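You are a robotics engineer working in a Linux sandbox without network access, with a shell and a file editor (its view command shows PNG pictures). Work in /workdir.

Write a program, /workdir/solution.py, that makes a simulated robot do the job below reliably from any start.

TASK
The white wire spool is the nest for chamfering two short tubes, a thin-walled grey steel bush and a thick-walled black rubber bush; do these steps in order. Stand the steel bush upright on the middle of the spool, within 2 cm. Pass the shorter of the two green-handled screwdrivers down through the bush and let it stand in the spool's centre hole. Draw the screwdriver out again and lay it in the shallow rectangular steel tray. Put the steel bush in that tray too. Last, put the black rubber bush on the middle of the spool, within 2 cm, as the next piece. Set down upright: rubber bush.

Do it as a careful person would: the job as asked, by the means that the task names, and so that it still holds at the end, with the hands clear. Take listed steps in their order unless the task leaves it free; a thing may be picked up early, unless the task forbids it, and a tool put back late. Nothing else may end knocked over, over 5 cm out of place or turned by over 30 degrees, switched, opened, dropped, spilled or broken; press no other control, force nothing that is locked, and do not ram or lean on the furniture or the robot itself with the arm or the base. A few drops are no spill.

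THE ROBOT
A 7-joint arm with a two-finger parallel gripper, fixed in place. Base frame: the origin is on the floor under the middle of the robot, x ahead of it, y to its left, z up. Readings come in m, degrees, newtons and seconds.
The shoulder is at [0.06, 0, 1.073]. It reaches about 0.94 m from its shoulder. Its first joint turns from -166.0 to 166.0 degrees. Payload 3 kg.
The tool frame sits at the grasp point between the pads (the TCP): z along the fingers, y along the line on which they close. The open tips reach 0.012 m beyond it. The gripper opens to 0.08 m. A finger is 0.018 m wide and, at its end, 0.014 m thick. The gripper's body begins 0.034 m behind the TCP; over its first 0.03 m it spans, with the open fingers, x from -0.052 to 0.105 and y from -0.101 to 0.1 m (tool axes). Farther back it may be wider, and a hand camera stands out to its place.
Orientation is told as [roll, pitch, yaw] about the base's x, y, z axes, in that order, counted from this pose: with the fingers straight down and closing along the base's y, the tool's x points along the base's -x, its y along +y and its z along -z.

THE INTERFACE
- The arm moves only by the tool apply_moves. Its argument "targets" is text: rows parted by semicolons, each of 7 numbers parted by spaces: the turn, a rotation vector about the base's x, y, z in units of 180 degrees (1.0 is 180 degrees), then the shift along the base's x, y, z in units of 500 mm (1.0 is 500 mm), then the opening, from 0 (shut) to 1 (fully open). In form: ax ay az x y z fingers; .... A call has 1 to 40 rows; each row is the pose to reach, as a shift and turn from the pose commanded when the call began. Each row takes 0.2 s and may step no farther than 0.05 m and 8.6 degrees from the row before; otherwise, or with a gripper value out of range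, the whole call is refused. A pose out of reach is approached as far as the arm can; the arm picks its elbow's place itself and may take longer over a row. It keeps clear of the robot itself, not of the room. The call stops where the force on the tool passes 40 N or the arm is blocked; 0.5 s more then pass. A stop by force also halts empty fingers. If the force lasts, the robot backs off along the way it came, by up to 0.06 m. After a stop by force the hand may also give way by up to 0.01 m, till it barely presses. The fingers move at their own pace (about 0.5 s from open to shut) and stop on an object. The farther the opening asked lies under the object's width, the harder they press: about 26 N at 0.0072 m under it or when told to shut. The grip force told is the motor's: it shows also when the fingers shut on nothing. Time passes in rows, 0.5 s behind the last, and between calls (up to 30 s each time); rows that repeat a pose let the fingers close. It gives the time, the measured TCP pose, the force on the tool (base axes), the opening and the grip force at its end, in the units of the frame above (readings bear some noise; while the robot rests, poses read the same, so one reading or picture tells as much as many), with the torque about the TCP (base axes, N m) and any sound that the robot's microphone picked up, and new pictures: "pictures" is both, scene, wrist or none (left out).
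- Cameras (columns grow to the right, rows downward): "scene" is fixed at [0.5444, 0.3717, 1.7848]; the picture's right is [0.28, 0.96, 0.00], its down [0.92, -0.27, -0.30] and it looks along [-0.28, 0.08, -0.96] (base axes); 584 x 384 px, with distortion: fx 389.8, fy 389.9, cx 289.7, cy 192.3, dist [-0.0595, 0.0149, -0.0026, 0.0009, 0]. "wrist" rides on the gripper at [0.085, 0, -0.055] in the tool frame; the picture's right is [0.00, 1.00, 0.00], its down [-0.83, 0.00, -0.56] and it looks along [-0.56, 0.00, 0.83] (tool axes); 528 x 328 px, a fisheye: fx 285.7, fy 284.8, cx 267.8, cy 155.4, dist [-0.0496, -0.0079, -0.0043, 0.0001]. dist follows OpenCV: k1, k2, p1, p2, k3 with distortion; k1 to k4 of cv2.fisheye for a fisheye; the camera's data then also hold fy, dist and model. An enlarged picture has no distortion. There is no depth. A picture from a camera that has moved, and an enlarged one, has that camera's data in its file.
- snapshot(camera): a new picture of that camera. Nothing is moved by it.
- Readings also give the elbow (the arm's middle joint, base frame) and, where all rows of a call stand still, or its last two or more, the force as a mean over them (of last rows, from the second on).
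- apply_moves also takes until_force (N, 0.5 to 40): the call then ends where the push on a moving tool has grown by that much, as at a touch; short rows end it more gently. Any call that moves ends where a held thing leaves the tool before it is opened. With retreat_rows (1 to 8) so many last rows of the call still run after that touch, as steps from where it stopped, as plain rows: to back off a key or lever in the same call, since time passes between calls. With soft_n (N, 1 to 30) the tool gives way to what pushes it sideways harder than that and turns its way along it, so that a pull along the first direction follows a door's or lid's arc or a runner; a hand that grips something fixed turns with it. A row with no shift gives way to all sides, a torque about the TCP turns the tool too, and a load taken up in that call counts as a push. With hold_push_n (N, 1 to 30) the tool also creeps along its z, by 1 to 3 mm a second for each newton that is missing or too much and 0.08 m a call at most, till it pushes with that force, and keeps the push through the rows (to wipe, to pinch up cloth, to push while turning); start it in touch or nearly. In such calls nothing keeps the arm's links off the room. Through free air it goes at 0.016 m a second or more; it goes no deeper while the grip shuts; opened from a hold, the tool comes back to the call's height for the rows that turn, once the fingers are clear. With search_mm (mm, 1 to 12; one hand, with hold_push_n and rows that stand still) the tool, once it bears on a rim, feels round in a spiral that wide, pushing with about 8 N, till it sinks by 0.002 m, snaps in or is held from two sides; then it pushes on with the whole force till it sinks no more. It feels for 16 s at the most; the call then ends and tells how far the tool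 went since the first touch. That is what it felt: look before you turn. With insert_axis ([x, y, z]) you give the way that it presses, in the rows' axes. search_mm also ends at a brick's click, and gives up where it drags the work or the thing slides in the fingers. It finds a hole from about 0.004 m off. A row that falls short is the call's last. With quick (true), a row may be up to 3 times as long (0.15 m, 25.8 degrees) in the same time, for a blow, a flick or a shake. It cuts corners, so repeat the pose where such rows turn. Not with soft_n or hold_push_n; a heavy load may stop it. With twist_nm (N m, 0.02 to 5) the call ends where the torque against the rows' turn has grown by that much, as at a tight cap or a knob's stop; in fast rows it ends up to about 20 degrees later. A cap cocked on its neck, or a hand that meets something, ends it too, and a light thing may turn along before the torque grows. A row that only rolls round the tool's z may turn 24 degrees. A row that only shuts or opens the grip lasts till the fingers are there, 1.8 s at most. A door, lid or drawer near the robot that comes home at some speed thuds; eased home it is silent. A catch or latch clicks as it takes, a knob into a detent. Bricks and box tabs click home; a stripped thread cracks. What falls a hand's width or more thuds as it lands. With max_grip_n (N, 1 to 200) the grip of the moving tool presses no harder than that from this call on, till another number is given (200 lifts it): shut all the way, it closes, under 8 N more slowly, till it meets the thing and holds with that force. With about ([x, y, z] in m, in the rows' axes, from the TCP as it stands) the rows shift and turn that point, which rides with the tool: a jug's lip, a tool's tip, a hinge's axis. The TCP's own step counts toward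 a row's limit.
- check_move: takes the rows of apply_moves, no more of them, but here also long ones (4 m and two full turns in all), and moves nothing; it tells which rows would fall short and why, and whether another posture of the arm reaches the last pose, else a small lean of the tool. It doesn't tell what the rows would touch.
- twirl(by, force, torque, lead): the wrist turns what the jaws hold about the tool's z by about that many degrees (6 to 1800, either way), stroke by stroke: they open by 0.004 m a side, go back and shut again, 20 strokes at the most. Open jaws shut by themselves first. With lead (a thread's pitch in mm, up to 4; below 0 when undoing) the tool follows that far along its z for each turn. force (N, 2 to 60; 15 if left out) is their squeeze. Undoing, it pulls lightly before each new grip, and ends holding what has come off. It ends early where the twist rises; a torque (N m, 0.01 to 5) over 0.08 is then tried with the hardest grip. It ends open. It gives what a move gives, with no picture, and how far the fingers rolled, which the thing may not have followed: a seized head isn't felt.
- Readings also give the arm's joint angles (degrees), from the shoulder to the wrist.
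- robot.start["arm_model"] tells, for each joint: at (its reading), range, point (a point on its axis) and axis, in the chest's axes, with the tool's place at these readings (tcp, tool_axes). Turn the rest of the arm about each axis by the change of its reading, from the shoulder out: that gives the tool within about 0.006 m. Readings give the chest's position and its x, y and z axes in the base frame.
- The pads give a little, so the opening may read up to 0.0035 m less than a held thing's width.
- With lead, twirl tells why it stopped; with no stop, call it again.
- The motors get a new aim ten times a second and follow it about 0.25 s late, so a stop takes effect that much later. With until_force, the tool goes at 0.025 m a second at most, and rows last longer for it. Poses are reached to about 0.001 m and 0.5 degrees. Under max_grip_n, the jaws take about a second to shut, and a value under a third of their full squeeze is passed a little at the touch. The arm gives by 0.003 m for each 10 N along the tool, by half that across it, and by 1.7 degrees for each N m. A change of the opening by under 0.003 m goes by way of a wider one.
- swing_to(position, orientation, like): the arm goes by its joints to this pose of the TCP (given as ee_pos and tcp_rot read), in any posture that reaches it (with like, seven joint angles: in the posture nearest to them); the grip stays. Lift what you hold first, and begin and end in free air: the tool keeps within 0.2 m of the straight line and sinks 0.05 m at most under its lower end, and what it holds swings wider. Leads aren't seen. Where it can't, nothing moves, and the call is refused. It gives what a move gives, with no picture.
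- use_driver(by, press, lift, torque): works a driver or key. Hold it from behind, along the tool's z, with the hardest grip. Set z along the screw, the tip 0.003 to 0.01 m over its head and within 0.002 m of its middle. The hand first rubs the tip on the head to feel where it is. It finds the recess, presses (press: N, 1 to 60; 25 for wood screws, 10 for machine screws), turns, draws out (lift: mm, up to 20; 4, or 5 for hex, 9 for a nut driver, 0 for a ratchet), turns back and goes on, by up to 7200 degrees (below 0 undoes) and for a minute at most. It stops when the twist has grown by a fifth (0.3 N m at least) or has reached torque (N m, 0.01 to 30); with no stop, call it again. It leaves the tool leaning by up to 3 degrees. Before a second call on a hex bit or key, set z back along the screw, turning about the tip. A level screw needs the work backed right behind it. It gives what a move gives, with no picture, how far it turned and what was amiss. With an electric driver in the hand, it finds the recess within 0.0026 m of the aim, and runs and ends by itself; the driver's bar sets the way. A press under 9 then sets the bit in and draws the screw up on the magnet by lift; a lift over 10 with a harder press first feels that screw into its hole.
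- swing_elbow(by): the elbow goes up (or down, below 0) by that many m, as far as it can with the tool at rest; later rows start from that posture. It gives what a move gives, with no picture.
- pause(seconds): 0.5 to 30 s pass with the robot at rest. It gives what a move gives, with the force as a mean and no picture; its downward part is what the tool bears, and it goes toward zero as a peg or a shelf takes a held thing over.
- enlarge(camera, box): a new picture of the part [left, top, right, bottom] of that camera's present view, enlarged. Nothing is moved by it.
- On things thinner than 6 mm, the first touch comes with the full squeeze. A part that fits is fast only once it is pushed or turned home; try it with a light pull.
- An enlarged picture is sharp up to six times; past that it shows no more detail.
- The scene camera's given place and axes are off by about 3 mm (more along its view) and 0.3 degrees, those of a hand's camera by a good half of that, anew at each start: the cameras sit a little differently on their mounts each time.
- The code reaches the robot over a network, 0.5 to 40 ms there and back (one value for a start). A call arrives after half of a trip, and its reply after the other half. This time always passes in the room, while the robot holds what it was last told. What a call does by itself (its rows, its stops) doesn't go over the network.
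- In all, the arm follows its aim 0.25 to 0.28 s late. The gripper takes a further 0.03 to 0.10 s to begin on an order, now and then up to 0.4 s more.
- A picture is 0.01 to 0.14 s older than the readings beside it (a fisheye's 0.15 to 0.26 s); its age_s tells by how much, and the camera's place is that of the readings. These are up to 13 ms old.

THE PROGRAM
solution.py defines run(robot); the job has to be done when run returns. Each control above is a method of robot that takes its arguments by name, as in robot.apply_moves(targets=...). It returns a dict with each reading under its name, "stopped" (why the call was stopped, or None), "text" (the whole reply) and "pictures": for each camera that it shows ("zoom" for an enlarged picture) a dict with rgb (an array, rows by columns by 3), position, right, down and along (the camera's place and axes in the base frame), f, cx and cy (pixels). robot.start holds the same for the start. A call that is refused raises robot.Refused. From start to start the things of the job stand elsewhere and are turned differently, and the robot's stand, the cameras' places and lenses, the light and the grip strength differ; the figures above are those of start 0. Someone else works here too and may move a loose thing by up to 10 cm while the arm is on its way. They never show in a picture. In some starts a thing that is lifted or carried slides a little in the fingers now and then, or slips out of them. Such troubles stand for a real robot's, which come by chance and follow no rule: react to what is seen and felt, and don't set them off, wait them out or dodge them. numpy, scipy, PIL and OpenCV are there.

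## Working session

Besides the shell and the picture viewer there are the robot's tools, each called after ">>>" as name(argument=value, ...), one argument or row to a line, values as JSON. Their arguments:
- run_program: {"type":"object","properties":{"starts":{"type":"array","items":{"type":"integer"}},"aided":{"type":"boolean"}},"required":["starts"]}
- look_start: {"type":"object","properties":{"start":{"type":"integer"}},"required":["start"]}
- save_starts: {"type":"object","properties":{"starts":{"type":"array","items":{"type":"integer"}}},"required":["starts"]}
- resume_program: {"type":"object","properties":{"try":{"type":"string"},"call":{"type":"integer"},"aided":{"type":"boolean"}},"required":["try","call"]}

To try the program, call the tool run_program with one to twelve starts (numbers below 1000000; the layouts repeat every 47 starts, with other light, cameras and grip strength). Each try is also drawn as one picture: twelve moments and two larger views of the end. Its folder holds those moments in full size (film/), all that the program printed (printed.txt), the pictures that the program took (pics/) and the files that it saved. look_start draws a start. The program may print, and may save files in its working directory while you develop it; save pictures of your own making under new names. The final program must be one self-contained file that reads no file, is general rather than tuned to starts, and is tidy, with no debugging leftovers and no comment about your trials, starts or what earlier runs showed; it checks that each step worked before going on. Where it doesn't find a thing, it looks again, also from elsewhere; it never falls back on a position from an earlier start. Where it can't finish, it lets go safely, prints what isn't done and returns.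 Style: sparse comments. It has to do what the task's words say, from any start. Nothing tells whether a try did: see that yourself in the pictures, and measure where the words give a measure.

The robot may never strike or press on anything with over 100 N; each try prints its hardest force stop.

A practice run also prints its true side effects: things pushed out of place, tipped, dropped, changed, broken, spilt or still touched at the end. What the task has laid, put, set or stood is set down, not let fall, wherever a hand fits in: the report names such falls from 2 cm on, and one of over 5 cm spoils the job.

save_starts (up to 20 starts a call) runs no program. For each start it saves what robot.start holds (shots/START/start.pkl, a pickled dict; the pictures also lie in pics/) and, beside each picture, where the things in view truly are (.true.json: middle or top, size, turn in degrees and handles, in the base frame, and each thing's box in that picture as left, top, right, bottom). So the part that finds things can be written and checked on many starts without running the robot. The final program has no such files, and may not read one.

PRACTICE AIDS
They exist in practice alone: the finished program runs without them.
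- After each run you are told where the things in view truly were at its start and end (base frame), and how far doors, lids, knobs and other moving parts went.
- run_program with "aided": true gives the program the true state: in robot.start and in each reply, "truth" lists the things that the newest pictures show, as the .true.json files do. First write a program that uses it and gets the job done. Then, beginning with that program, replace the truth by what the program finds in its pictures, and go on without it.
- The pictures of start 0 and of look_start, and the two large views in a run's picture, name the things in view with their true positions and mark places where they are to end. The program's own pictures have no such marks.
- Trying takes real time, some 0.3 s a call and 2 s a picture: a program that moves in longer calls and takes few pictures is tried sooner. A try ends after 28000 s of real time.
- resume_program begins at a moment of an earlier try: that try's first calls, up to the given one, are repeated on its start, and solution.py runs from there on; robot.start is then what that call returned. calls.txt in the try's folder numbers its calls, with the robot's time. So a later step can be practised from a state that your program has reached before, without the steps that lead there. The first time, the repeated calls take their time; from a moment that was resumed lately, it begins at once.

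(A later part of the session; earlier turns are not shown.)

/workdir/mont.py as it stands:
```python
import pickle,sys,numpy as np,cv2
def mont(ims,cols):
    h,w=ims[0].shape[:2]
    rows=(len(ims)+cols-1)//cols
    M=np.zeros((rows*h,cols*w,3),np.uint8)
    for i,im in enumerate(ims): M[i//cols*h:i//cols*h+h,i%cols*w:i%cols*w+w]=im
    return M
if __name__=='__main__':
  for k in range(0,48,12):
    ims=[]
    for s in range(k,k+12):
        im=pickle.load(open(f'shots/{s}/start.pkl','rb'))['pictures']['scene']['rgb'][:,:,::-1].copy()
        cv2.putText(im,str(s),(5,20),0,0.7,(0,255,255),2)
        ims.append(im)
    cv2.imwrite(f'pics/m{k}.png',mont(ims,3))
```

```bash
cd /workdir && cat src/c_vision.py
```

```text
def sample(image, uv):
    """Bilinear values of the image at the pixels uv; zero outside it."""
    flat = uv.reshape(-1, 2).astype(np.float32)
    padded = np.pad(flat, ((0, -len(flat) % 1024), (0, 0))).reshape(-1, 1024, 2)
    values = cv2.remap(image, padded, None, cv2.INTER_LINEAR)
    return values.reshape(-1, *image.shape[2:])[:len(flat)].reshape(uv.shape[:-1] + image.shape[2:])


def disc(radius):
    size = 2 * int(round(radius)) + 1
    return cv2.getStructuringElement(cv2.MORPH_ELLIPSE, (size, size))


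def edge_field(image, sigma):
    """Edge direction as a doubled angle, of length near one on the crest of a clear edge."""
    smooth = cv2.GaussianBlur(image, (0, 0), sigma)
    gx, gy = (cv2.Sobel(smooth, cv2.CV_32F, *order) / 8 for order in ((1, 0), (0, 1)))
    xx, yy, xy = (gx * gx).mean(2), (gy * gy).mean(2), (gx * gy).mean(2)
    size = 2 * int(sigma + 0.8) + 1
    norm = cv2.dilate(xx + yy, np.ones((size, size), np.uint8)) + (0.045 / (sigma + 0.7)) ** 2
    return np.dstack([(xx - yy) / norm, 2 * xy / norm]).astype(np.float32)


class View:
    """One picture, with its camera's model and the part of it that the robot does not cover."""

    def __init__(self, camera, picture):
        self.camera = camera
        self.rgb = picture['rgb'].astype(np.float32)
        self.eye = np.array(picture['position'], float)
        self.axes = Rotation.from_matrix(np.column_stack([picture['right'], picture['down'], picture['along']])).as_matrix()
        self.focal = np.array([picture['f'], picture.get('fy', picture['f'])])
        self.middle = np.array([picture['cx'], picture['cy']])
        self.dist, self.fisheye = picture.get('dist'), picture.get('model') == 'fisheye'
        self.log = np.log(self.rgb + 12)
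        self.shade = cv2.GaussianBlur(self.log.mean(2), (0, 0), 0.7)
        self.clear = np.zeros(self.shade.shape, np.float32)
        self.clear[1:-1, 1:-1] = 1
        if self.fisheye:
            rows, columns = np.indices(self.shade.shape)
            self.clear[np.hypot(columns - self.middle[0], rows - self.middle[1]) > 0.96 * self.focal[0]] = 0
        self.fields = {}

    def bend(self, xy):
        if self.dist is None:
            return xy
        d, r2 = self.dist, np.sum(xy * xy, -1, keepdims=True)
        if self.fisheye:
            angle = np.arctan(np.sqrt(r2))
            a2 = angle * angle
            return xy * angle * (1 + a2 * (d[0] + a2 * (d[1] + a2 * (d[2] + a2 * d[3])))) / np.sqrt(r2 + 1e-18)
        r2 = np.minimum(r2, 2.0)
        skew = np.array([d[3], d[2]])
        return xy * (1 + r2 * (d[0] + r2 * (d[1] + r2 * d[4])) + 2 * (xy @ skew)[..., None]) + r2 * skew

    def project(self, points):
        local = (points - self.eye) @ self.axes
        return self.bend(local[..., :2] / np.maximum(local[..., 2:], 1e-4)) * self.focal + self.middle

    def rays(self, uv):
        goal = (uv - self.middle) / self.focal
        xy = goal.copy()
        for _ in range(25):
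            xy += goal - self.bend(xy)
        return unit(np.concatenate([xy, np.ones_like(xy[..., :1])], -1)) @ self.axes.T

    def on_level(self, uv, z):
        rays = self.rays(uv)
        return self.eye + rays * (z - self.eye[2]) / np.minimum(rays[..., 2:], -1e-3)

    def pixel_size(self, point):
        return np.linalg.norm(point - self.eye) / self.focal[0]

    def frames(self, uv, margin):
        return np.all((uv > margin) & (uv < np.array(self.shade.shape[::-1]) - 1 - margin), -1)

    def sees(self, points):
        return sample(self.clear, self.project(points)) > 0.99

    def cover(self, points):
        """Mark the convex body spanned by the points as blocking the view."""
        ahead = points[(points - self.eye) @ self.axes[:, 2] > 0.01]
        if len(ahead) > 2:
            corners = self.project(ahead).clip(-3000, 3000).round().astype(np.int32)
            cv2.fillConvexPoly(self.clear, cv2.convexHull(corners), 0)

    def cover_spheres(self, centres, radii):
        for centre, radius in zip(centres, radii):
            self.cover(centre + radius * BALL)

    def edges(self, sigma):
        sigma = max(0.7, round(sigma * 2) / 2)
        if sigma not in self.fields:
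            self.fields[sigma] = edge_field(self.log, sigma)
        return self.fields[sigma]

    def match(self, points, steps, sigma):
        """For short segments (points, steps): how well an edge runs along each, its length, and whether it shows."""
        uv = self.project(points)
        along = (self.project(points + 0.1 * steps) - uv) * 10
        length = np.linalg.norm(along, axis=-1) + 1e-9
        x, y = along[..., 0] / length, along[..., 1] / length
        field = sample(self.edges(sigma), uv)
        return field[..., 0] * (y * y - x * x) - field[..., 1] * 2 * x * y, length, sample(self.clear, uv)

    def fit(self, points, steps, sigma):
        """How well edges run along a whole outline, and the share of it in view."""
        match, length, clear = self.match(points, steps, sigma)
        share = length * clear / length.sum(-1, keepdims=True)
        return (match * share).sum(-1) / np.maximum(share.sum(-1), 0.6), share.sum(-1)

    def tone(self, points, quantile=0.5):
        """Log brightness at the visible ones of the points."""
        values = sample(self.shade, self.project(points))[self.sees(points)]
        return np.quantile(values, quantile) if len(values) else np.nan


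BALL = unit(box_points((-1, 1), (-1, 1), (-1, 1), 0.9))


class TopView:
    """A square of one level, as a view shows it, resampled on a grid."""

    def __init__(self, view, centre, half, cell):
        ticks = np.arange(-half, half, cell)
        self.cell = cell
        self.points = centre + np.stack([*np.meshgrid(ticks, ticks), np.zeros((len(ticks),) * 2)], -1)
        uv = view.project(self.points)
        coarse = 0.4 * cell / view.pixel_size(centre)
        self.log = sample(cv2.GaussianBlur(view.log, (0, 0), coarse) if coarse > 0.6 else view.log, uv)
        self.clear = ndimage.binary_erosion(sample(view.clear, uv) > 0.99, iterations=2)
        self.field = edge_field(self.log, 1.0) * self.clear[..., None]

    def response(self, offsets, steps):
        """At each cell, how well edges run along an outline that is laid there."""
        cells = np.round(offsets[:, :2] / self.cell).astype(int)
        reach = np.abs(cells).max()
        kernel = np.zeros((2 * reach + 1, 2 * reach + 1, 2), np.float32)
        x, y = unit(steps)[:, :2].T
        np.add.at(kernel, (cells[:, 1] + reach, cells[:, 0] + reach), np.c_[y * y - x * x, -2 * x * y] / len(x))
        return sum(cv2.filter2D(self.field[..., k], -1, kernel[..., k], borderType=cv2.BORDER_CONSTANT) for k in (0, 1))

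    def blur(self, image, size):
        weight = self.clear.astype(np.float32)
        total, share = (cv2.GaussianBlur(a, (0, 0), size / self.cell) for a in (image * weight, weight))
        return total / (share + 1e-3)

    def peaks(self, score, count, apart):
        top = (score == ndimage.maximum_filter(score, int(apart / self.cell) | 1)) & (score > 0)
        rows, columns = np.nonzero(top)
        order = np.argsort(-score[top])[:count]
        return rows[order], columns[order]


def circle(radius, count=48):
    """Points on a level circle about the origin, and the steps between them."""
    angles = np.arange(count) * 360 / count
    return radius * heading(angles), radius * 2 * np.pi / count * heading(angles + 90)


def climb(score, start, steps, rounds):
    """Pattern search: `score` rates a batch of parameter rows."""
    moves = np.stack(np.meshgrid(*[[0, -1, 1]] * len(start)), -1).reshape(-1, len(start)) * np.array(steps)
    best = np.array(start, float)
    for k in range(rounds):
        for _ in range(6):
            i = np.argmax(score(best + moves / 2 ** k))
            best += moves[i] / 2 ** k
            if i == 0:
                break
    return best


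def spool_fit(view, centres, sigma):
    (rim, rim_steps), (hole, hole_steps) = circle(SPOOL_RADIUS, 64), circle(HOLE_RADIUS, 16)
    outer, seen = view.fit(centres[:, None] + rim, rim_steps, sigma)
    return outer + 0.15 * view.fit(centres[:, None] + hole, hole_steps, sigma)[0], seen


def spool_score(view, centre):
    """Edges at the rim, an even bright face, and something dark at its middle."""
    edges, seen = spool_fit(view, centre[None], 1.0)
    face = centre + np.vstack([circle(radius)[0] for radius in (0.04, 0.047)])
    middle = centre + np.vstack([circle(radius, 16)[0] for radius in (0.003, 0.007, 0.012)])
    uneven = view.tone(face, 0.8) - view.tone(face, 0.3)
    dark = np.nan_to_num(view.tone(face) - view.tone(middle, 0.15), nan=0.4)
    return np.nan_to_num(edges[0] + min(dark, 0.6) - 0.6 - max(0, uneven - 0.25)) if seen[0] > 0.4 else 0.0


def find_spool(view, centre, half):
    top = TopView(view, at_height(centre, SPOOL_TOP), half + SPOOL_RADIUS + 0.02, 0.003)
    found = []
    for point in top.points[top.peaks(top.response(*circle(SPOOL_RADIUS, 120)), 6, 0.03)]:
        for step, rounds in ((0.002, 2), (0.0007, 3)):
            sigma = step / view.pixel_size(point)
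            xy = climb(lambda x: spool_fit(view, np.c_[x, [SPOOL_TOP] * len(x)], sigma)[0], point[:2], [step] * 2, rounds)
            point = at_height(xy, SPOOL_TOP)
        found.append((spool_score(view, point), Thing(point, UP)))
    return sorted(found, key=lambda item: -item[0])


def tray_outline(angles, inset=0.0):
    long, short = TRAY_HALF - inset
    along, across = np.linspace(0.018 - long, long - 0.018, 40), np.linspace(0.018 - short, short - 0.018, 26)
    points = np.vstack([np.c_[along, np.full(40, side * short)] for side in (1, -1)]
                       + [np.c_[np.full(26, side * long), across] for side in (1, -1)])
    steps = np.repeat([[-0.005, 0], [0.005, 0], [0, 0.005], [0, -0.005]], [40, 40, 26, 26], 0)
    frame = np.stack([heading(angles), heading(angles + 90)], -2)
    return points @ frame, steps @ frame


def tray_fit(view, x, gap, least_seen=0.6):
    """How much darker it is just inside the silhouette than just outside, for rows of (x, y, bearing)."""
    (rim, steps), (base, _) = tray_outline(x[:, 2], 0.001), tray_outline(x[:, 2], 0.006)
    rim, base = (part + np.c_[x[:, :2], [z] * len(x)][:, None] for part, z in ((rim, TRAY_RIM), (base, BENCH + 0.002)))
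    outward = unit(np.cross(steps, UP))
    sight = view.eye - base
    facing = np.sum(sight * outward, -1) > 0.22 * sight[..., 2]
    edge = np.where(facing[..., None], base, rim)
    outside, inside = (view.project(edge + side * gap * outward) for side in (1, -1))
    seen = np.minimum(sample(view.clear, outside), sample(view.clear, inside))
    contrast = np.tanh((sample(view.shade, outside) - sample(view.shade, inside)) / 0.5)
    return (contrast * seen).mean(1) / np.maximum(seen.mean(1), least_seen)


def find_tray(view, centre, half):
    top = TopView(view, at_height(centre, TRAY_RIM - 0.005), half + 0.15, 0.005)
    angles = np.arange(0.0, 180, 4)
    responses = np.array([top.response(*outline) for outline in zip(*tray_outline(angles, 0.002))])
    rows, columns = top.peaks(responses.max(0), 6, 0.02)
    found = []
    for point, angle in zip(top.points[rows, columns], angles[responses.argmax(0)[rows, columns]]):
        x = [*point[:2], angle]
        for gap in (0.009, 0.005, max(0.0025, 1.2 * view.pixel_size(point))):
            x = climb(lambda batch: tray_fit(view, batch, gap), x, [gap / 2, gap / 2, 250 * gap], 2)
        edges = view.fit(tray_outline(x[2], 0.001)[0] + at_height(x, TRAY_RIM), tray_outline(x[2])[1], 1.0)[0]
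        found.append((tray_fit(view, x[None], gap)[0] + 0.3 * edges, Thing(at_height(x, TRAY_RIM), heading(x[2]))))
    return sorted(found, key=lambda item: -item[0])


def find_bench_edge(view, shoulder):
    """The bench's near edge, as a point on it and the way inward: the longest step from dark to bright."""
    def steps(angles, distances):
        inward, along = heading(angles)[:, None, None], heading(angles + 90)[:, None, None]
        points = at_height(shoulder, BENCH) + distances[:, None, None] * inward + np.arange(-0.7, 0.7, 0.01)[:, None] * along
        uv = view.project(points)
        shade, seen = sample(view.shade, uv), sample(view.clear, uv)
        return (np.tanh((shade[:, 3:] - shade[:, :-3]) / 0.15) * seen[:, 3:] * seen[:, :-3]).sum(2)

    angles, distances = np.arange(-180.0, 180, 1.5), np.arange(0.12, 0.65, 0.005)
    for _ in range(2):
        score = steps(angles, distances)
        i, j = np.unravel_index(np.argmax(score), score.shape)
        angles, i = angles[i] + np.linspace(-1.5, 1.5, 13), 6
    return Thing(at_height(shoulder, BENCH) + (distances[j] + 0.0075) * heading(angles[i]), heading(angles[i]))


def bush_outline(tube, centres, axes, eye):
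    """For a batch of poses: segments of the silhouette, segments of the edges within it, and how open the bore shows."""
    sight = eye - centres
    ahead = np.sum(sight * axes, -1, keepdims=True)
    radial = sight - ahead * axes
    aside = np.linalg.norm(radial, axis=-1, keepdims=True) + 1e-9
    a, u = (axes * np.where(ahead < 0, -1, 1))[:, None], unit(radial)[:, None]
    w = np.cross(a, u)
    near, far = (centres[:, None] + a * side * tube.height / 2 for side in (1, -1))
    limb = np.arccos(np.minimum(1, tube.outer / aside))
    k = np.minimum(0.9, tube.height / (np.abs(ahead) + tube.height / 2))
    hidden = np.arccos(np.clip((tube.inner ** 2 * (2 - k) - aside ** 2 * k) / (2 * tube.inner * (1 - k) * aside), -1, 1))

    def arc(centre, radius, start, end, count):
        span = (end - start) / count + 0 * limb
        angle = (start + span * (np.arange(count) + 0.5))[..., None]
        return (centre + radius * (np.cos(angle) * u + np.sin(angle) * w),
                radius * span[..., None] * (np.cos(angle) * w - np.sin(angle) * u))

    def side_line(angle):
        points = near + tube.outer * (np.cos(angle) * u + np.sin(angle) * w)
        points = points - a * tube.height * np.linspace(0.1, 0.9, 5)[:, None]
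        return points, np.broadcast_to(a * tube.height / 5, points.shape)

    silhouette = [arc(near, tube.outer, limb, 2 * np.pi - limb, 20), arc(far, tube.outer, -limb, limb, 14),
                  side_line(limb[..., None]), side_line(-limb[..., None])]
    within = [arc(near, tube.inner, 0, 2 * np.pi, 24), arc(near, tube.outer, -limb, limb, 12),
              arc(far, tube.inner, hidden, 2 * np.pi - hidden, 10)]
    openness = np.clip(3 * (np.abs(ahead) - tube.height / 2) / np.hypot(ahead, aside) - 0.3, 0, 1)[:, 0]
    return *([np.concatenate(part, 1) for part in zip(*parts)] for parts in (silhouette, within)), openness


def bush_fit(view, name, centres, axes, sigma):
    silhouette, within, openness = bush_outline(BUSHES[name], centres, axes, view.eye)
    share = openness * (0.45 if name == 'steel' else 0.2)
    return (1 - share) * view.fit(*silhouette, sigma)[0] + share * view.fit(*within, sigma)[0] + 0.1 * (openness - 1)


def resting_bush(name, x, floor):
    """Centres and axes for rows of (x, y) standing, or of (x, y, bearing) lying."""
    tube = BUSHES[name]
    if x.shape[1] == 2:
        return np.c_[x, [floor + tube.height / 2] * len(x)], np.tile(UP, (len(x), 1))
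    return np.c_[x[:, :2], [floor + tube.outer] * len(x)], heading(x[:, 2])


def fit_bush(view, name, point, floor, lying):
    def score(x, blur):
        return bush_fit(view, name, *resting_bush(name, x, floor), blur / view.pixel_size(point))

    best = np.array([*point[:2], 80.0][:2 + lying])
    for reach, count, turns, blur in ((0.015, 11, np.arange(-80, 90, 20), 0.0018),
                                      (0.0036, 7 if lying else 13, np.arange(-12, 13, 6), 0.0006)):
        ticks = np.linspace(-reach, reach, count)
        grid = best + np.stack(np.meshgrid(*[ticks, ticks, turns][:len(best)]), -1).reshape(-1, len(best))
        best = grid[np.argmax(score(grid, blur))]
    best = climb(lambda x: score(x, 0.0004), best, [0.0004, 0.0004, 2][:len(best)], 2)
    centres, axes = resting_bush(name, best[None], floor)
    return Thing(centres[0], axes[0])


def bush_score(view, name, thing):
    """Edges where the model has them, an outline that is closed all round, and something dark in it."""
    sigma = 0.0005 / view.pixel_size(thing.centre)
    points, steps = (part[0] for part in bush_outline(BUSHES[name], thing.centre[None], thing.axis[None], view.eye)[0])
    match, length, clear = view.match(points, steps, sigma)
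    outward = unit(view.project(points) - view.project(thing.centre))
    weights = length * np.maximum(0, heading(np.arange(0, 360, 45))[:, :2] @ outward.T) ** 4
    sectors = np.sort((weights * clear) @ match / weights.sum(1))
    around, inside = (thing.centre + np.vstack([k * (points - thing.centre) for k in scales])
                      for scales in ((1.5, 1.9), (0.2, 0.45, 0.65, 0.85)))
    dark = np.nan_to_num(view.tone(around, 0.6) - view.tone(inside, 0.1))
    return (0.7 * bush_fit(view, name, thing.centre[None], thing.axis[None], sigma)[0] + 0.3 * sectors[:3].mean()
            - 0.3 * max(0, 0.7 - dark) - 0.03 * (not upright(thing)) - 0.2 * (name == 'rubber'))


def best_bush(view, point, floor):
    """The bush, standing or lying, that best explains what shows at the point: score, name and pose."""
    fits = [(name, fit_bush(view, name, point, floor, lying)) for name in BUSHES for lying in (False, True)]
    return max(((bush_score(view, name, thing), name, thing) for name, thing in fits), key=lambda fit: fit[0])


def bush_spots(view, centre, half, floor, count, allowed):
    """Places on one level where something small stands out."""
    top = TopView(view, at_height(centre, floor + 0.015), half + 0.04, 0.002)
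    shade = top.log.mean(2)
    dark = np.clip(top.blur(shade, 0.025) - top.blur(shade, 0.007), -0.2, 0.4)
    strength = np.linalg.norm(top.field, axis=2)
    alone = top.blur(strength, 0.012) - top.blur(strength, 0.035)
    score = (top.response(*circle(0.015)) + dark + 1.5 * alone) * top.clear * allowed(top.points)
    cells = top.peaks(score * (level_distance(top.points, centre) < half), count, 0.025)
    return [(value, point, floor) for value, point in zip(score[cells], top.points[cells])]


def find_strands(view, centre):
    """Points on thin dark lines around the centre, such as the spool's loose wire, carried on a little past their ends."""
    top = TopView(view, centre, 0.05, 0.0007)
    ridges = (cv2.morphologyEx(top.log[..., 2], cv2.MORPH_BLACKHAT, disc(0.0025 / top.cell)) > 0.3) & top.clear
    labels, _ = ndimage.label(ridges)
    lines = [k + 1 for k, box in enumerate(ndimage.find_objects(labels)) if np.hypot(*labels[box].shape) * top.cell > 0.008]
    cells = tuple(np.argwhere(np.isin(labels, lines))[::5].T)
    across = cv2.GaussianBlur(top.field, (0, 0), 0.002 / top.cell)[cells]
    along = heading(bearing(across) / 2 + 90)
    return (top.points[cells] + np.linspace(-0.01, 0.01, 5)[:, None, None] * along).reshape(-1, 3)
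```

```bash
cd /workdir && cat src/c2_driver.py src/c3_map.py; cat lib.py
```

```text
# The handle as a chain of spheres: place along the axis, radius.
HANDLE_KNOTS = np.array([(-0.0175, 0.0055), (-0.0135, 0.0098), (0.0130, 0.0100), (0.0200, 0.0079), (0.0265, 0.0067),
                         (0.0310, 0.0080), (0.0360, 0.0094), (0.0395, 0.0058)])
HANDLE_ALONG = np.linspace(HANDLE_KNOTS[0, 0], HANDLE_KNOTS[-1, 0], 30)
HANDLE_RADII = np.interp(HANDLE_ALONG, *HANDLE_KNOTS.T)
BLADE = 0.011
GREEN = 0.36
STRIP_STEP = 0.0003

Blob = namedtuple('Blob', 'view rays')


def greenness(view):
    smooth = cv2.GaussianBlur(view.rgb, (0, 0), 0.6)
    return smooth @ np.float32([-0.7, 1, -0.3]) / (smooth[..., 1] + 6)


def green_blobs(view, point):
    """Vividly green patches about as far away as the point, each as the rays through its outline."""
    green, size = cv2.resize(greenness(view), None, fx=2, fy=2), view.pixel_size(point)
    level = 0.26 if view.camera == 'scene' else GREEN
    mask = cv2.morphologyEx((green > level).astype(np.uint8), cv2.MORPH_CLOSE, disc(min(14, 2 + 0.008 / size)))
    labels, _ = ndimage.label(mask)
    clear, vivid = cv2.erode(view.clear, disc(1)), green > level + 0.1
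    blobs = []
    for label in np.unique(labels[vivid & (mask > 0)]):
        patch = labels == label
        outline = cv2.findContours(patch.astype(np.uint8), cv2.RETR_EXTERNAL, cv2.CHAIN_APPROX_NONE)[0][0]
        uv = outline[::len(outline) // 120 + 1, 0] / 2 - 0.25
        seen = sample(clear, uv) > 0.99
        if seen.sum() > 30 and len(outline) * size > 0.08 and vivid[patch].mean() > 0.1:
            blobs.append(Blob(view, view.rays(uv[seen])))
    return blobs


def handle_gaps(blob, thing):
    """By how much each ray of the outline misses the handle's surface."""
    offsets = thing.centre + HANDLE_ALONG[:, None] * thing.axis - blob.view.eye
    misses = np.sqrt(np.maximum(np.sum(offsets ** 2, 1) - (blob.rays @ offsets.T) ** 2, 0))
    return (misses - HANDLE_RADII).min(1)


def shaft_shows(view, thing):
    """How well edges run along the two sides of the screwdriver's shaft."""
    along = thing.centre + np.linspace(COLLAR + 0.005, TIP - BLADE, 20)[:, None] * thing.axis
    side = unit(np.cross(thing.axis, thing.centre - view.eye))
    half = max(0.002, 1.1 * view.pixel_size(thing.centre))
    lines = [np.vstack([along + (shift + k) * side for k in (half, -half)]) for shift in np.linspace(-0.003, 0.003, 13)]
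    return view.fit(np.array(lines), 0.002 * thing.axis, 0.7)[0].max()


def fit_handle(blobs, model, start, slack=np.inf):
    """The pose `model(x)` that best explains the blobs, with x held near `start` by `slack`, and its score."""
    def gaps(x):
        return np.concatenate([handle_gaps(blob, model(start + x)) for blob in blobs]) / tolerance

    def residuals(x):
        misfit = gaps(x)
        return np.r_[misfit / (1 + misfit ** 2) ** 0.3, x / slack]

    tolerance = 0.0007 + 0.25 * blobs[0].view.pixel_size(model(start).centre)
    x = optimize.least_squares(residuals, 0 * start, x_scale='jac', max_nfev=30).x
    misfit = gaps(x) - np.clip(np.median(gaps(x)), -0.7, 0.9)
    thing, score = model(start + x), np.mean(1 / (1 + (misfit / 1.5) ** 2))
    for blob in blobs:
        sights = unit(thing.centre + HANDLE_ALONG[:, None] * thing.axis - blob.view.eye)
        reached = np.arccos(np.minimum(1, (blob.rays @ sights.T).max(0))) * np.linalg.norm(thing.centre - blob.view.eye)
        score -= 0.5 * np.mean((reached > 0.014) & blob.view.sees(blob.view.eye + sights)) / len(blobs)
    return score + 0.1 * np.mean([shaft_shows(blob.view, thing) for blob in blobs]), thing


def blob_points(blob, z):
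    return blob.view.eye + blob.rays * (z - blob.view.eye[2]) / np.minimum(blob.rays[:, 2:], -1e-3)


def lying_driver(blob, floor):
    def model(x):
        return Thing(at_height(x, floor + GRIP_RADIUS), heading(100 * x[2]))

    points = blob_points(blob, floor + GRIP_RADIUS)
    middle = points.mean(0)
    way = bearing(np.linalg.svd(points - middle, full_matrices=False)[2][0])
    starts = [np.r_[(middle - 0.011 * heading(angle))[:2], angle / 100] for angle in (way, way + 180)]
    return max((fit_handle([blob], model, start) for start in starts), key=lambda fit: fit[0])


def standing_driver(blob, spool):
    def model(x):
        tip = at_height(x, BENCH)
        axis = unit(tip - at_height(x[2:], SPOOL_TOP))
        return Thing(tip - TIP * axis, axis)

    return fit_handle([blob], model, np.tile(spool.centre[:2], 2), 0.002)


def leaning_driver(blobs):
    """The screwdriver in any pose, from its blobs in two views."""
    def model(x):
        return Thing(x[:3], unit(x[3:]))

    across = [np.eye(3) - np.outer(*[unit(blob.rays.mean(0))] * 2) for blob in blobs]
    middle = np.linalg.lstsq(sum(across), sum(a @ blob.view.eye for a, blob in zip(across, blobs)), rcond=None)[0]
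    axes = [UP, -UP, *heading(np.arange(0, 360, 60))]
    return max((fit_handle(blobs, model, np.r_[middle - 0.011 * axis, axis], 1.0) for axis in axes), key=lambda fit: fit[0])


def collar_place(view, thing):
    """How far along the screwdriver's axis the green of its handle is seen to end; None where too little shows."""
    along, across = np.arange(-0.05, 0.08, STRIP_STEP), np.arange(-0.015, 0.015, STRIP_STEP)
    side = unit(np.cross(thing.axis, thing.centre - view.eye))
    uv = view.project(thing.centre + along[:, None, None] * thing.axis + across[:, None] * side)
    green = sample(greenness(view), uv) > GREEN
    widths = STRIP_STEP * np.sum((green.cumsum(1) > 0) & (green[:, ::-1].cumsum(1)[:, ::-1] > 0), 1)
    middle = np.argmax(ndimage.uniform_filter1d(widths, 80))
    end = middle + np.argmax(np.cumsum(np.clip((widths[middle:] - 0.006) / 0.004, -1, 1)))
    return along[end] if widths.sum() * STRIP_STEP > 0.0003 and view.frames(uv[end, len(across) // 2], 3) else None


NO_POINTS = np.empty((0, 3))


def thing_hull(name, thing, margin):
    """Points whose convex hull holds the thing, grown by the margin."""
    if name == 'spool':
        return np.vstack([at_height(thing.centre, z) + circle(SPOOL_RADIUS + margin, 16)[0] for z in (BENCH, SPOOL_TOP)])
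    if name == 'tray':
        corners = np.array([[1, 1], [1, -1], [-1, 1], [-1, -1]]) * (TRAY_HALF + margin)
        return np.vstack([at_height(thing.centre, z) + corners @ [thing.axis, np.cross(UP, thing.axis)]
                          for z in (BENCH, TRAY_RIM)])
    return np.vstack([centre + (radius + margin) * BALL for centre, radius in zip(*body_spheres(name, thing))])


class BenchMap:
    """Where the bench is bare, and where other things lie or stand on it, from scene pictures."""

    def __init__(self, edge):
        self.edge, self.middle, self.half, self.cell = edge, edge.centre + 0.3 * edge.axis, 0.9, 0.005
        self.known = self.used = False

    def add(self, view, things):
        """Fill in what was hidden so far; tell how much of the bench the robot still hides."""
        top = TopView(view, self.middle, self.half, self.cell)
        in_frame = view.frames(view.project(top.points), 4)
        on_bench = self.inward(top.points) > 0.02
        shown = on_bench & view.sees(top.points)
        for name, thing in things.items():
            view.cover(thing_hull(name, thing, 0.018))
        free = on_bench & view.sees(top.points)
        shade = top.log.mean(2)
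        bare = np.quantile(shade[free], 0.7)
        for _ in range(2):
            weight = (free & (shade > bare - 0.3)).astype(np.float32)
            total, share = (cv2.GaussianBlur(a, (0, 0), 0.1 / self.cell) for a in (shade * weight, weight))
            bare = total / (share + 1e-6)
        rough = cv2.morphologyEx(cv2.medianBlur(top.log, 3), cv2.MORPH_GRADIENT, disc(1)).max(2)
        used = cv2.morphologyEx((free & ((shade < bare - 0.6) | (rough > 0.15))).astype(np.uint8), cv2.MORPH_CLOSE, disc(4))
        beyond = on_bench & ~in_frame
        self.used = np.where(self.known, self.used, ndimage.binary_fill_holes(used | beyond) & (free | beyond))
        self.known = self.known | shown
        tall = cv2.morphologyEx(self.used.astype(np.uint8), cv2.MORPH_OPEN, disc(0.03 / self.cell)) > 0
        self.to_tall, self.to_used = (
            self.cell * (ndimage.distance_transform_edt(~mask) - ndimage.distance_transform_edt(mask)).astype(np.float32)
            for mask in (tall, self.used))
        return np.sum(on_bench & in_frame & ~self.known) * self.cell ** 2

    def inward(self, points):
        return (points - self.edge.centre) @ self.edge.axis

    def read(self, grid, points):
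        return sample(grid, ((points - self.middle + self.half)[..., :2] / self.cell).clip(0, len(grid) - 1))


class Eyes:
    """Keeps track of where the things are, with the scene camera and the hand camera."""

    def __init__(self, robot, arm):
        self.robot, self.arm = robot, arm
        self.things, self.glimpse = {}, None
        self.mount_error, self.strands = np.zeros(3), NO_POINTS
        self.map = BenchMap(find_bench_edge(self.masked('scene', robot.start['pictures']['scene']), arm.kinematics.shoulder))

    def masked(self, camera, picture):
        arm, view = self.arm, View(camera, picture)
        fingers = finger_points(arm.width)
        if camera == 'scene':
            view.cover_spheres(*arm.spheres())
            parts = [1.1 * np.vstack([HAND_POINTS, fingers])]
        else:
            view.eye -= arm.pose.R @ self.mount_error
            parts = [(fingers[fingers[:, 1] * side > 0, None] + 0.0015 * BALL).reshape(-1, 3) for side in (1, -1)]
            parts += [box_points((-0.02, 0.023), (y, y + 0.02), (-0.032, -0.05), 0.05) for y in np.arange(-0.11, 0.11, 0.02)]
        for part in parts:
            view.cover(arm.pose.p + part @ arm.pose.R.T)
        if arm.held:
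            centres, radii = body_spheres(arm.held, to_room(arm.pose, arm.in_hand))
            view.cover_spheres(centres, radii + 0.003)
        return view

    def shoot(self, camera='wrist'):
        return self.masked(camera, self.robot.snapshot(camera=camera)['pictures'][camera])

    def closer(self, view, point):
        """An enlarged picture of the point's surroundings, where the view is too coarse for a bush."""
        if view.pixel_size(point) < 0.0005:
            return view
        size = np.array(view.shade.shape[::-1])
        half = max(0.055 / view.pixel_size(point), size[0] / 12)
        corner = np.clip(view.project(point) - half, 0, size - 2 * half - 1)
        box = [int(value) for value in (*corner, *corner + 2 * half)]
        return self.masked(view.camera, self.robot.enlarge(camera=view.camera, box=box)['pictures']['zoom'])

    def in_range(self, points):
        return (self.map.inward(points) > -0.008) & (level_distance(points, self.arm.kinematics.shoulder) < REACH)

    def bushes(self, view, centre, half, expected=False):
        """The bushes that show near the centre, likeliest first: name and pose."""
        spool = self.things.get('spool')

        def on_bench(points):
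            allowed = self.in_range(points)
            if np.any(self.map.known):
                allowed &= self.map.read(self.map.to_tall, points) > -0.01
            if spool:
                sights = (view.eye - points) / (view.eye[2] - points[..., 2:])
                allowed &= level_distance(points + sights * (SPOOL_TOP - points[..., 2:]), spool.centre) > SPOOL_RADIUS - 0.005
                allowed &= level_distance(points, spool.centre) > SPOOL_RADIUS - 0.01
            return allowed

        spots = bush_spots(view, centre, half, BENCH, 4 + int(10 * half), on_bench)
        if spool and level_distance(centre, spool.centre) < half + SPOOL_RADIUS:
            spots += bush_spots(view, spool.centre, SPOOL_RADIUS, SPOOL_TOP, 1, lambda points: True)
        trials = [(centre, floor_under(self.things, centre), 0.27)] if expected else []
        trials += [(point, floor if floor == SPOOL_TOP else min(floor_under(self.things, point), TRAY_FLOOR), 0.33)
                   for value, point, floor in sorted(spots, key=lambda spot: -spot[0]) if value > 0.3]
        for point, floor, least in trials:
            score, name, thing = best_bush(self.closer(view, point), point, floor)
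            if score > least:
                yield name, thing

    def propped(self, driver):
        """Whether the screwdriver, lying flat like this, would run into another thing."""
        centres, radii = body_spheres('driver', driver)
        on_spool = level_distance(centres, self.things['spool'].centre) < SPOOL_RADIUS + radii - 0.003
        on_rim = np.abs(tray_distance(self.things['tray'], centres) + 0.002) < radii
        on_bush = [level_distance(centres, self.things[name].centre) < 0.01 + radii for name in BUSHES if name in self.things]
        return np.any([on_spool, on_rim, *on_bush]) or self.map.read(self.map.to_tall, centres).min() < 0

    def driver(self, view, centre, half):
        fits = []
        for blob in green_blobs(view, centre):
            point = blob_points(blob, BENCH + GRIP_RADIUS).mean(0)
            flat = lying_driver(blob, min(floor_under(self.things, point), TRAY_FLOOR))
            fits.append((*flat, blob, view.camera == 'scene' or not self.propped(flat[1])))
            if 'spool' in self.things:
                fits.append((*standing_driver(blob, self.things['spool']), blob, True))
        fits = [fit for fit in fits if fit[0] > 0.15 and self.in_range(fit[1].centre) and level_distance(fit[1].centre, centre) < half]
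        if not fits:
            return None
        score, thing, blob, settled = max(fits, key=lambda fit: fit[0])
        if view.camera == 'scene':
            return thing
        if settled and score > (0.65 if upright(thing) else 0.78):
            self.glimpse = None
            return thing
        if self.glimpse and unit(self.glimpse.rays.mean(0)) @ unit(blob.rays.mean(0)) < 0.94:
            score, leaning = leaning_driver([blob, self.glimpse])
            if score > 0.68:
                return leaning
        self.glimpse = blob
        self.things['driver'] = thing
        return None

    def find(self, name, view, centre, half):
        """Look for the thing within `half` of the centre, and note where it is."""
        if name in BUSHES:
            expected = name in self.things and level_distance(self.things[name].centre, centre) < 0.001
            thing = next((bush for kind, bush in self.bushes(view, centre, half, expected) if kind == name), None)
        elif name == 'driver':
            thing = self.driver(view, centre, half)
        else:
            fits = (find_spool if name == 'spool' else find_tray)(view, centre, half)
            least = 0.52 if name == 'tray' else 0.62 if view.camera == 'scene' else 0.33
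            thing = next((fit for score, fit in fits if score > least and self.map.inward(fit.centre) > 0
                          and level_distance(fit.centre, centre) < half), None)
        if thing is None:
            return False
        if name in ('spool', 'tray') and name in self.things:
            for other in ('steel', 'rubber', 'driver'):
                if other in self.things and floor_under({name: self.things[name]}, self.things[other].centre) > BENCH:
                    centre, axis = self.things[other]
                    self.things[other] = Thing(centre + thing.centre - self.things[name].centre, axis)
        self.things[name] = thing
        return True

    def survey(self, view, names):
        """Look for the things all over the bench; tell which were not found."""
        missing = [name for name in names if name not in BUSHES and not self.find(name, view, self.map.middle, 0.7)]
        bushes = [name for name in names if name in BUSHES]
        for name, thing in self.bushes(view, self.map.middle, 0.7) if bushes else ():
            if name in bushes:
                bushes.remove(name)
                self.things[name] = thing
            if not bushes:
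                break
        return missing + bushes

    def still_there(self, name, view):
        centre, axis = self.things[name]
        if name == 'spool':
            return self.find(name, view, centre, 0.015)
        x = np.array([*centre[:2], bearing(axis)]) + box_points((-0.004, 0.004), (-0.004, 0.004), (-1, 1), 0.006)
        return tray_fit(view, x, 0.005, 0.2).max() > 0.35

    def note_wire(self, name, view):
        """Note where the spool's loose wire runs near the thing."""
        thing, self.strands = self.things[name], NO_POINTS
        if level_distance(thing.centre, self.things['spool'].centre) > WIRE_REACH or name == 'driver' and upright(thing):
            return
        if name in BUSHES:
            grown = Tube(BUSHES[name].outer + 0.003, BUSHES[name].inner, BUSHES[name].height + 0.004)
            view.cover(bush_outline(grown, thing.centre[None], thing.axis[None], view.eye)[0][0][0])
        centres, radii = body_spheres('driver', self.things['driver'])
        view.cover_spheres(centres, radii + 0.003)
        self.strands = find_strands(view, thing.centre)

    def learn_mount(self, sightings):
        """From sightings (point, eye, tool axes) of one thing at rest, work out the hand camera's offset on its mount."""
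        rows = [np.c_[np.eye(2), np.c_[np.eye(2), (eye - point)[:2] / (point - eye)[2]] @ R] for point, eye, R in sightings]
        A, b = np.vstack([*rows, 0.25 * np.eye(5)[2:]]), np.r_[np.ravel([point[:2] for point, _, _ in sightings]), 0, 0, 0]
        x = np.linalg.lstsq(A, b, rcond=None)[0]
        if np.abs(A @ x - b).max() > 0.0016:
            return None
        self.mount_error += x[2:]
        return x[:2]

    def collar(self, view):
        return collar_place(view, to_room(self.arm.pose, self.arm.in_hand))

    def check_grip(self, view):
        """Keep up with a held screwdriver that has slid along its axis."""
        centre, axis = self.arm.in_hand
        collar = self.collar(view) if self.arm.held == 'driver' and axis[0] > 0 else None
        if collar is not None and abs(collar - COLLAR) > 0.002:
            self.arm.in_hand = Thing(centre + (collar - COLLAR) * axis, axis)
import glob,pickle,json,time,sys
from tr import *
from mont import mont
exec(''.join(open(f'/workdir/src/{f}.py').read() for f in ('a_head','b_arm','c_vision','c2_driver','c3_map','d_job')))
np.set_printoptions(precision=3,suppress=True,linewidth=200)
TN={'spool':'winding wire spool','tray':'parts tray','steel':'steel bush','rubber':'hard rubber bush','driver':'short screwdriver'}
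def tc(T,n):
    t=T[TN[n]]
    return np.array(t.get('centre',t.get('top')))
class FakeRobot:
    def __init__(s,st): s.start=st
ST0=start(0)
def scene_view(st):
    arm=Arm(FakeRobot(st)); e=Eyes.__new__(Eyes); e.arm=arm
    return e.masked('scene',st['pictures']['scene']),arm
def logs(run):
    return pickle.load(open(glob.glob(f'/workdir/runs/{run}*/log.pkl')[0],'rb'))
def true_of(e,n):
    t=[t for t in e['truth'] if t['name']==TN[n]]
    return t[-1] if t else None
def rgb(e): return cv2.imdecode(e['cam']['rgb'],1)
def entry_view(e):
    arm=Arm(FakeRobot(ST0)); arm.pose=Pose(e['p'],e['R']); arm.joints=e['joints']; arm.width=e['width']; arm.held=e['held']; arm.in_hand=Thing(*e['in_hand']) if e['held'] else None
    ey=Eyes.__new__(Eyes); ey.arm=arm; ey.mount_error=e.get("mount",np.zeros(3))
    return ey.masked(e['camera'],dict(e['cam'],rgb=rgb(e)))
def tile(e,label,size=(396,300)):
    im=rgb(e)[:,:,::-1]; k=min(size[0]/im.shape[1],size[1]/im.shape[0]); im=cv2.resize(im,None,fx=k,fy=k,interpolation=cv2.INTER_AREA)
    o=np.zeros((size[1],size[0],3),np.uint8); o[:im.shape[0],:im.shape[1]]=im[:size[1],:size[0]]
    cv2.putText(o,label,(5,16),0,.5,(0,255,255),1); return o
```

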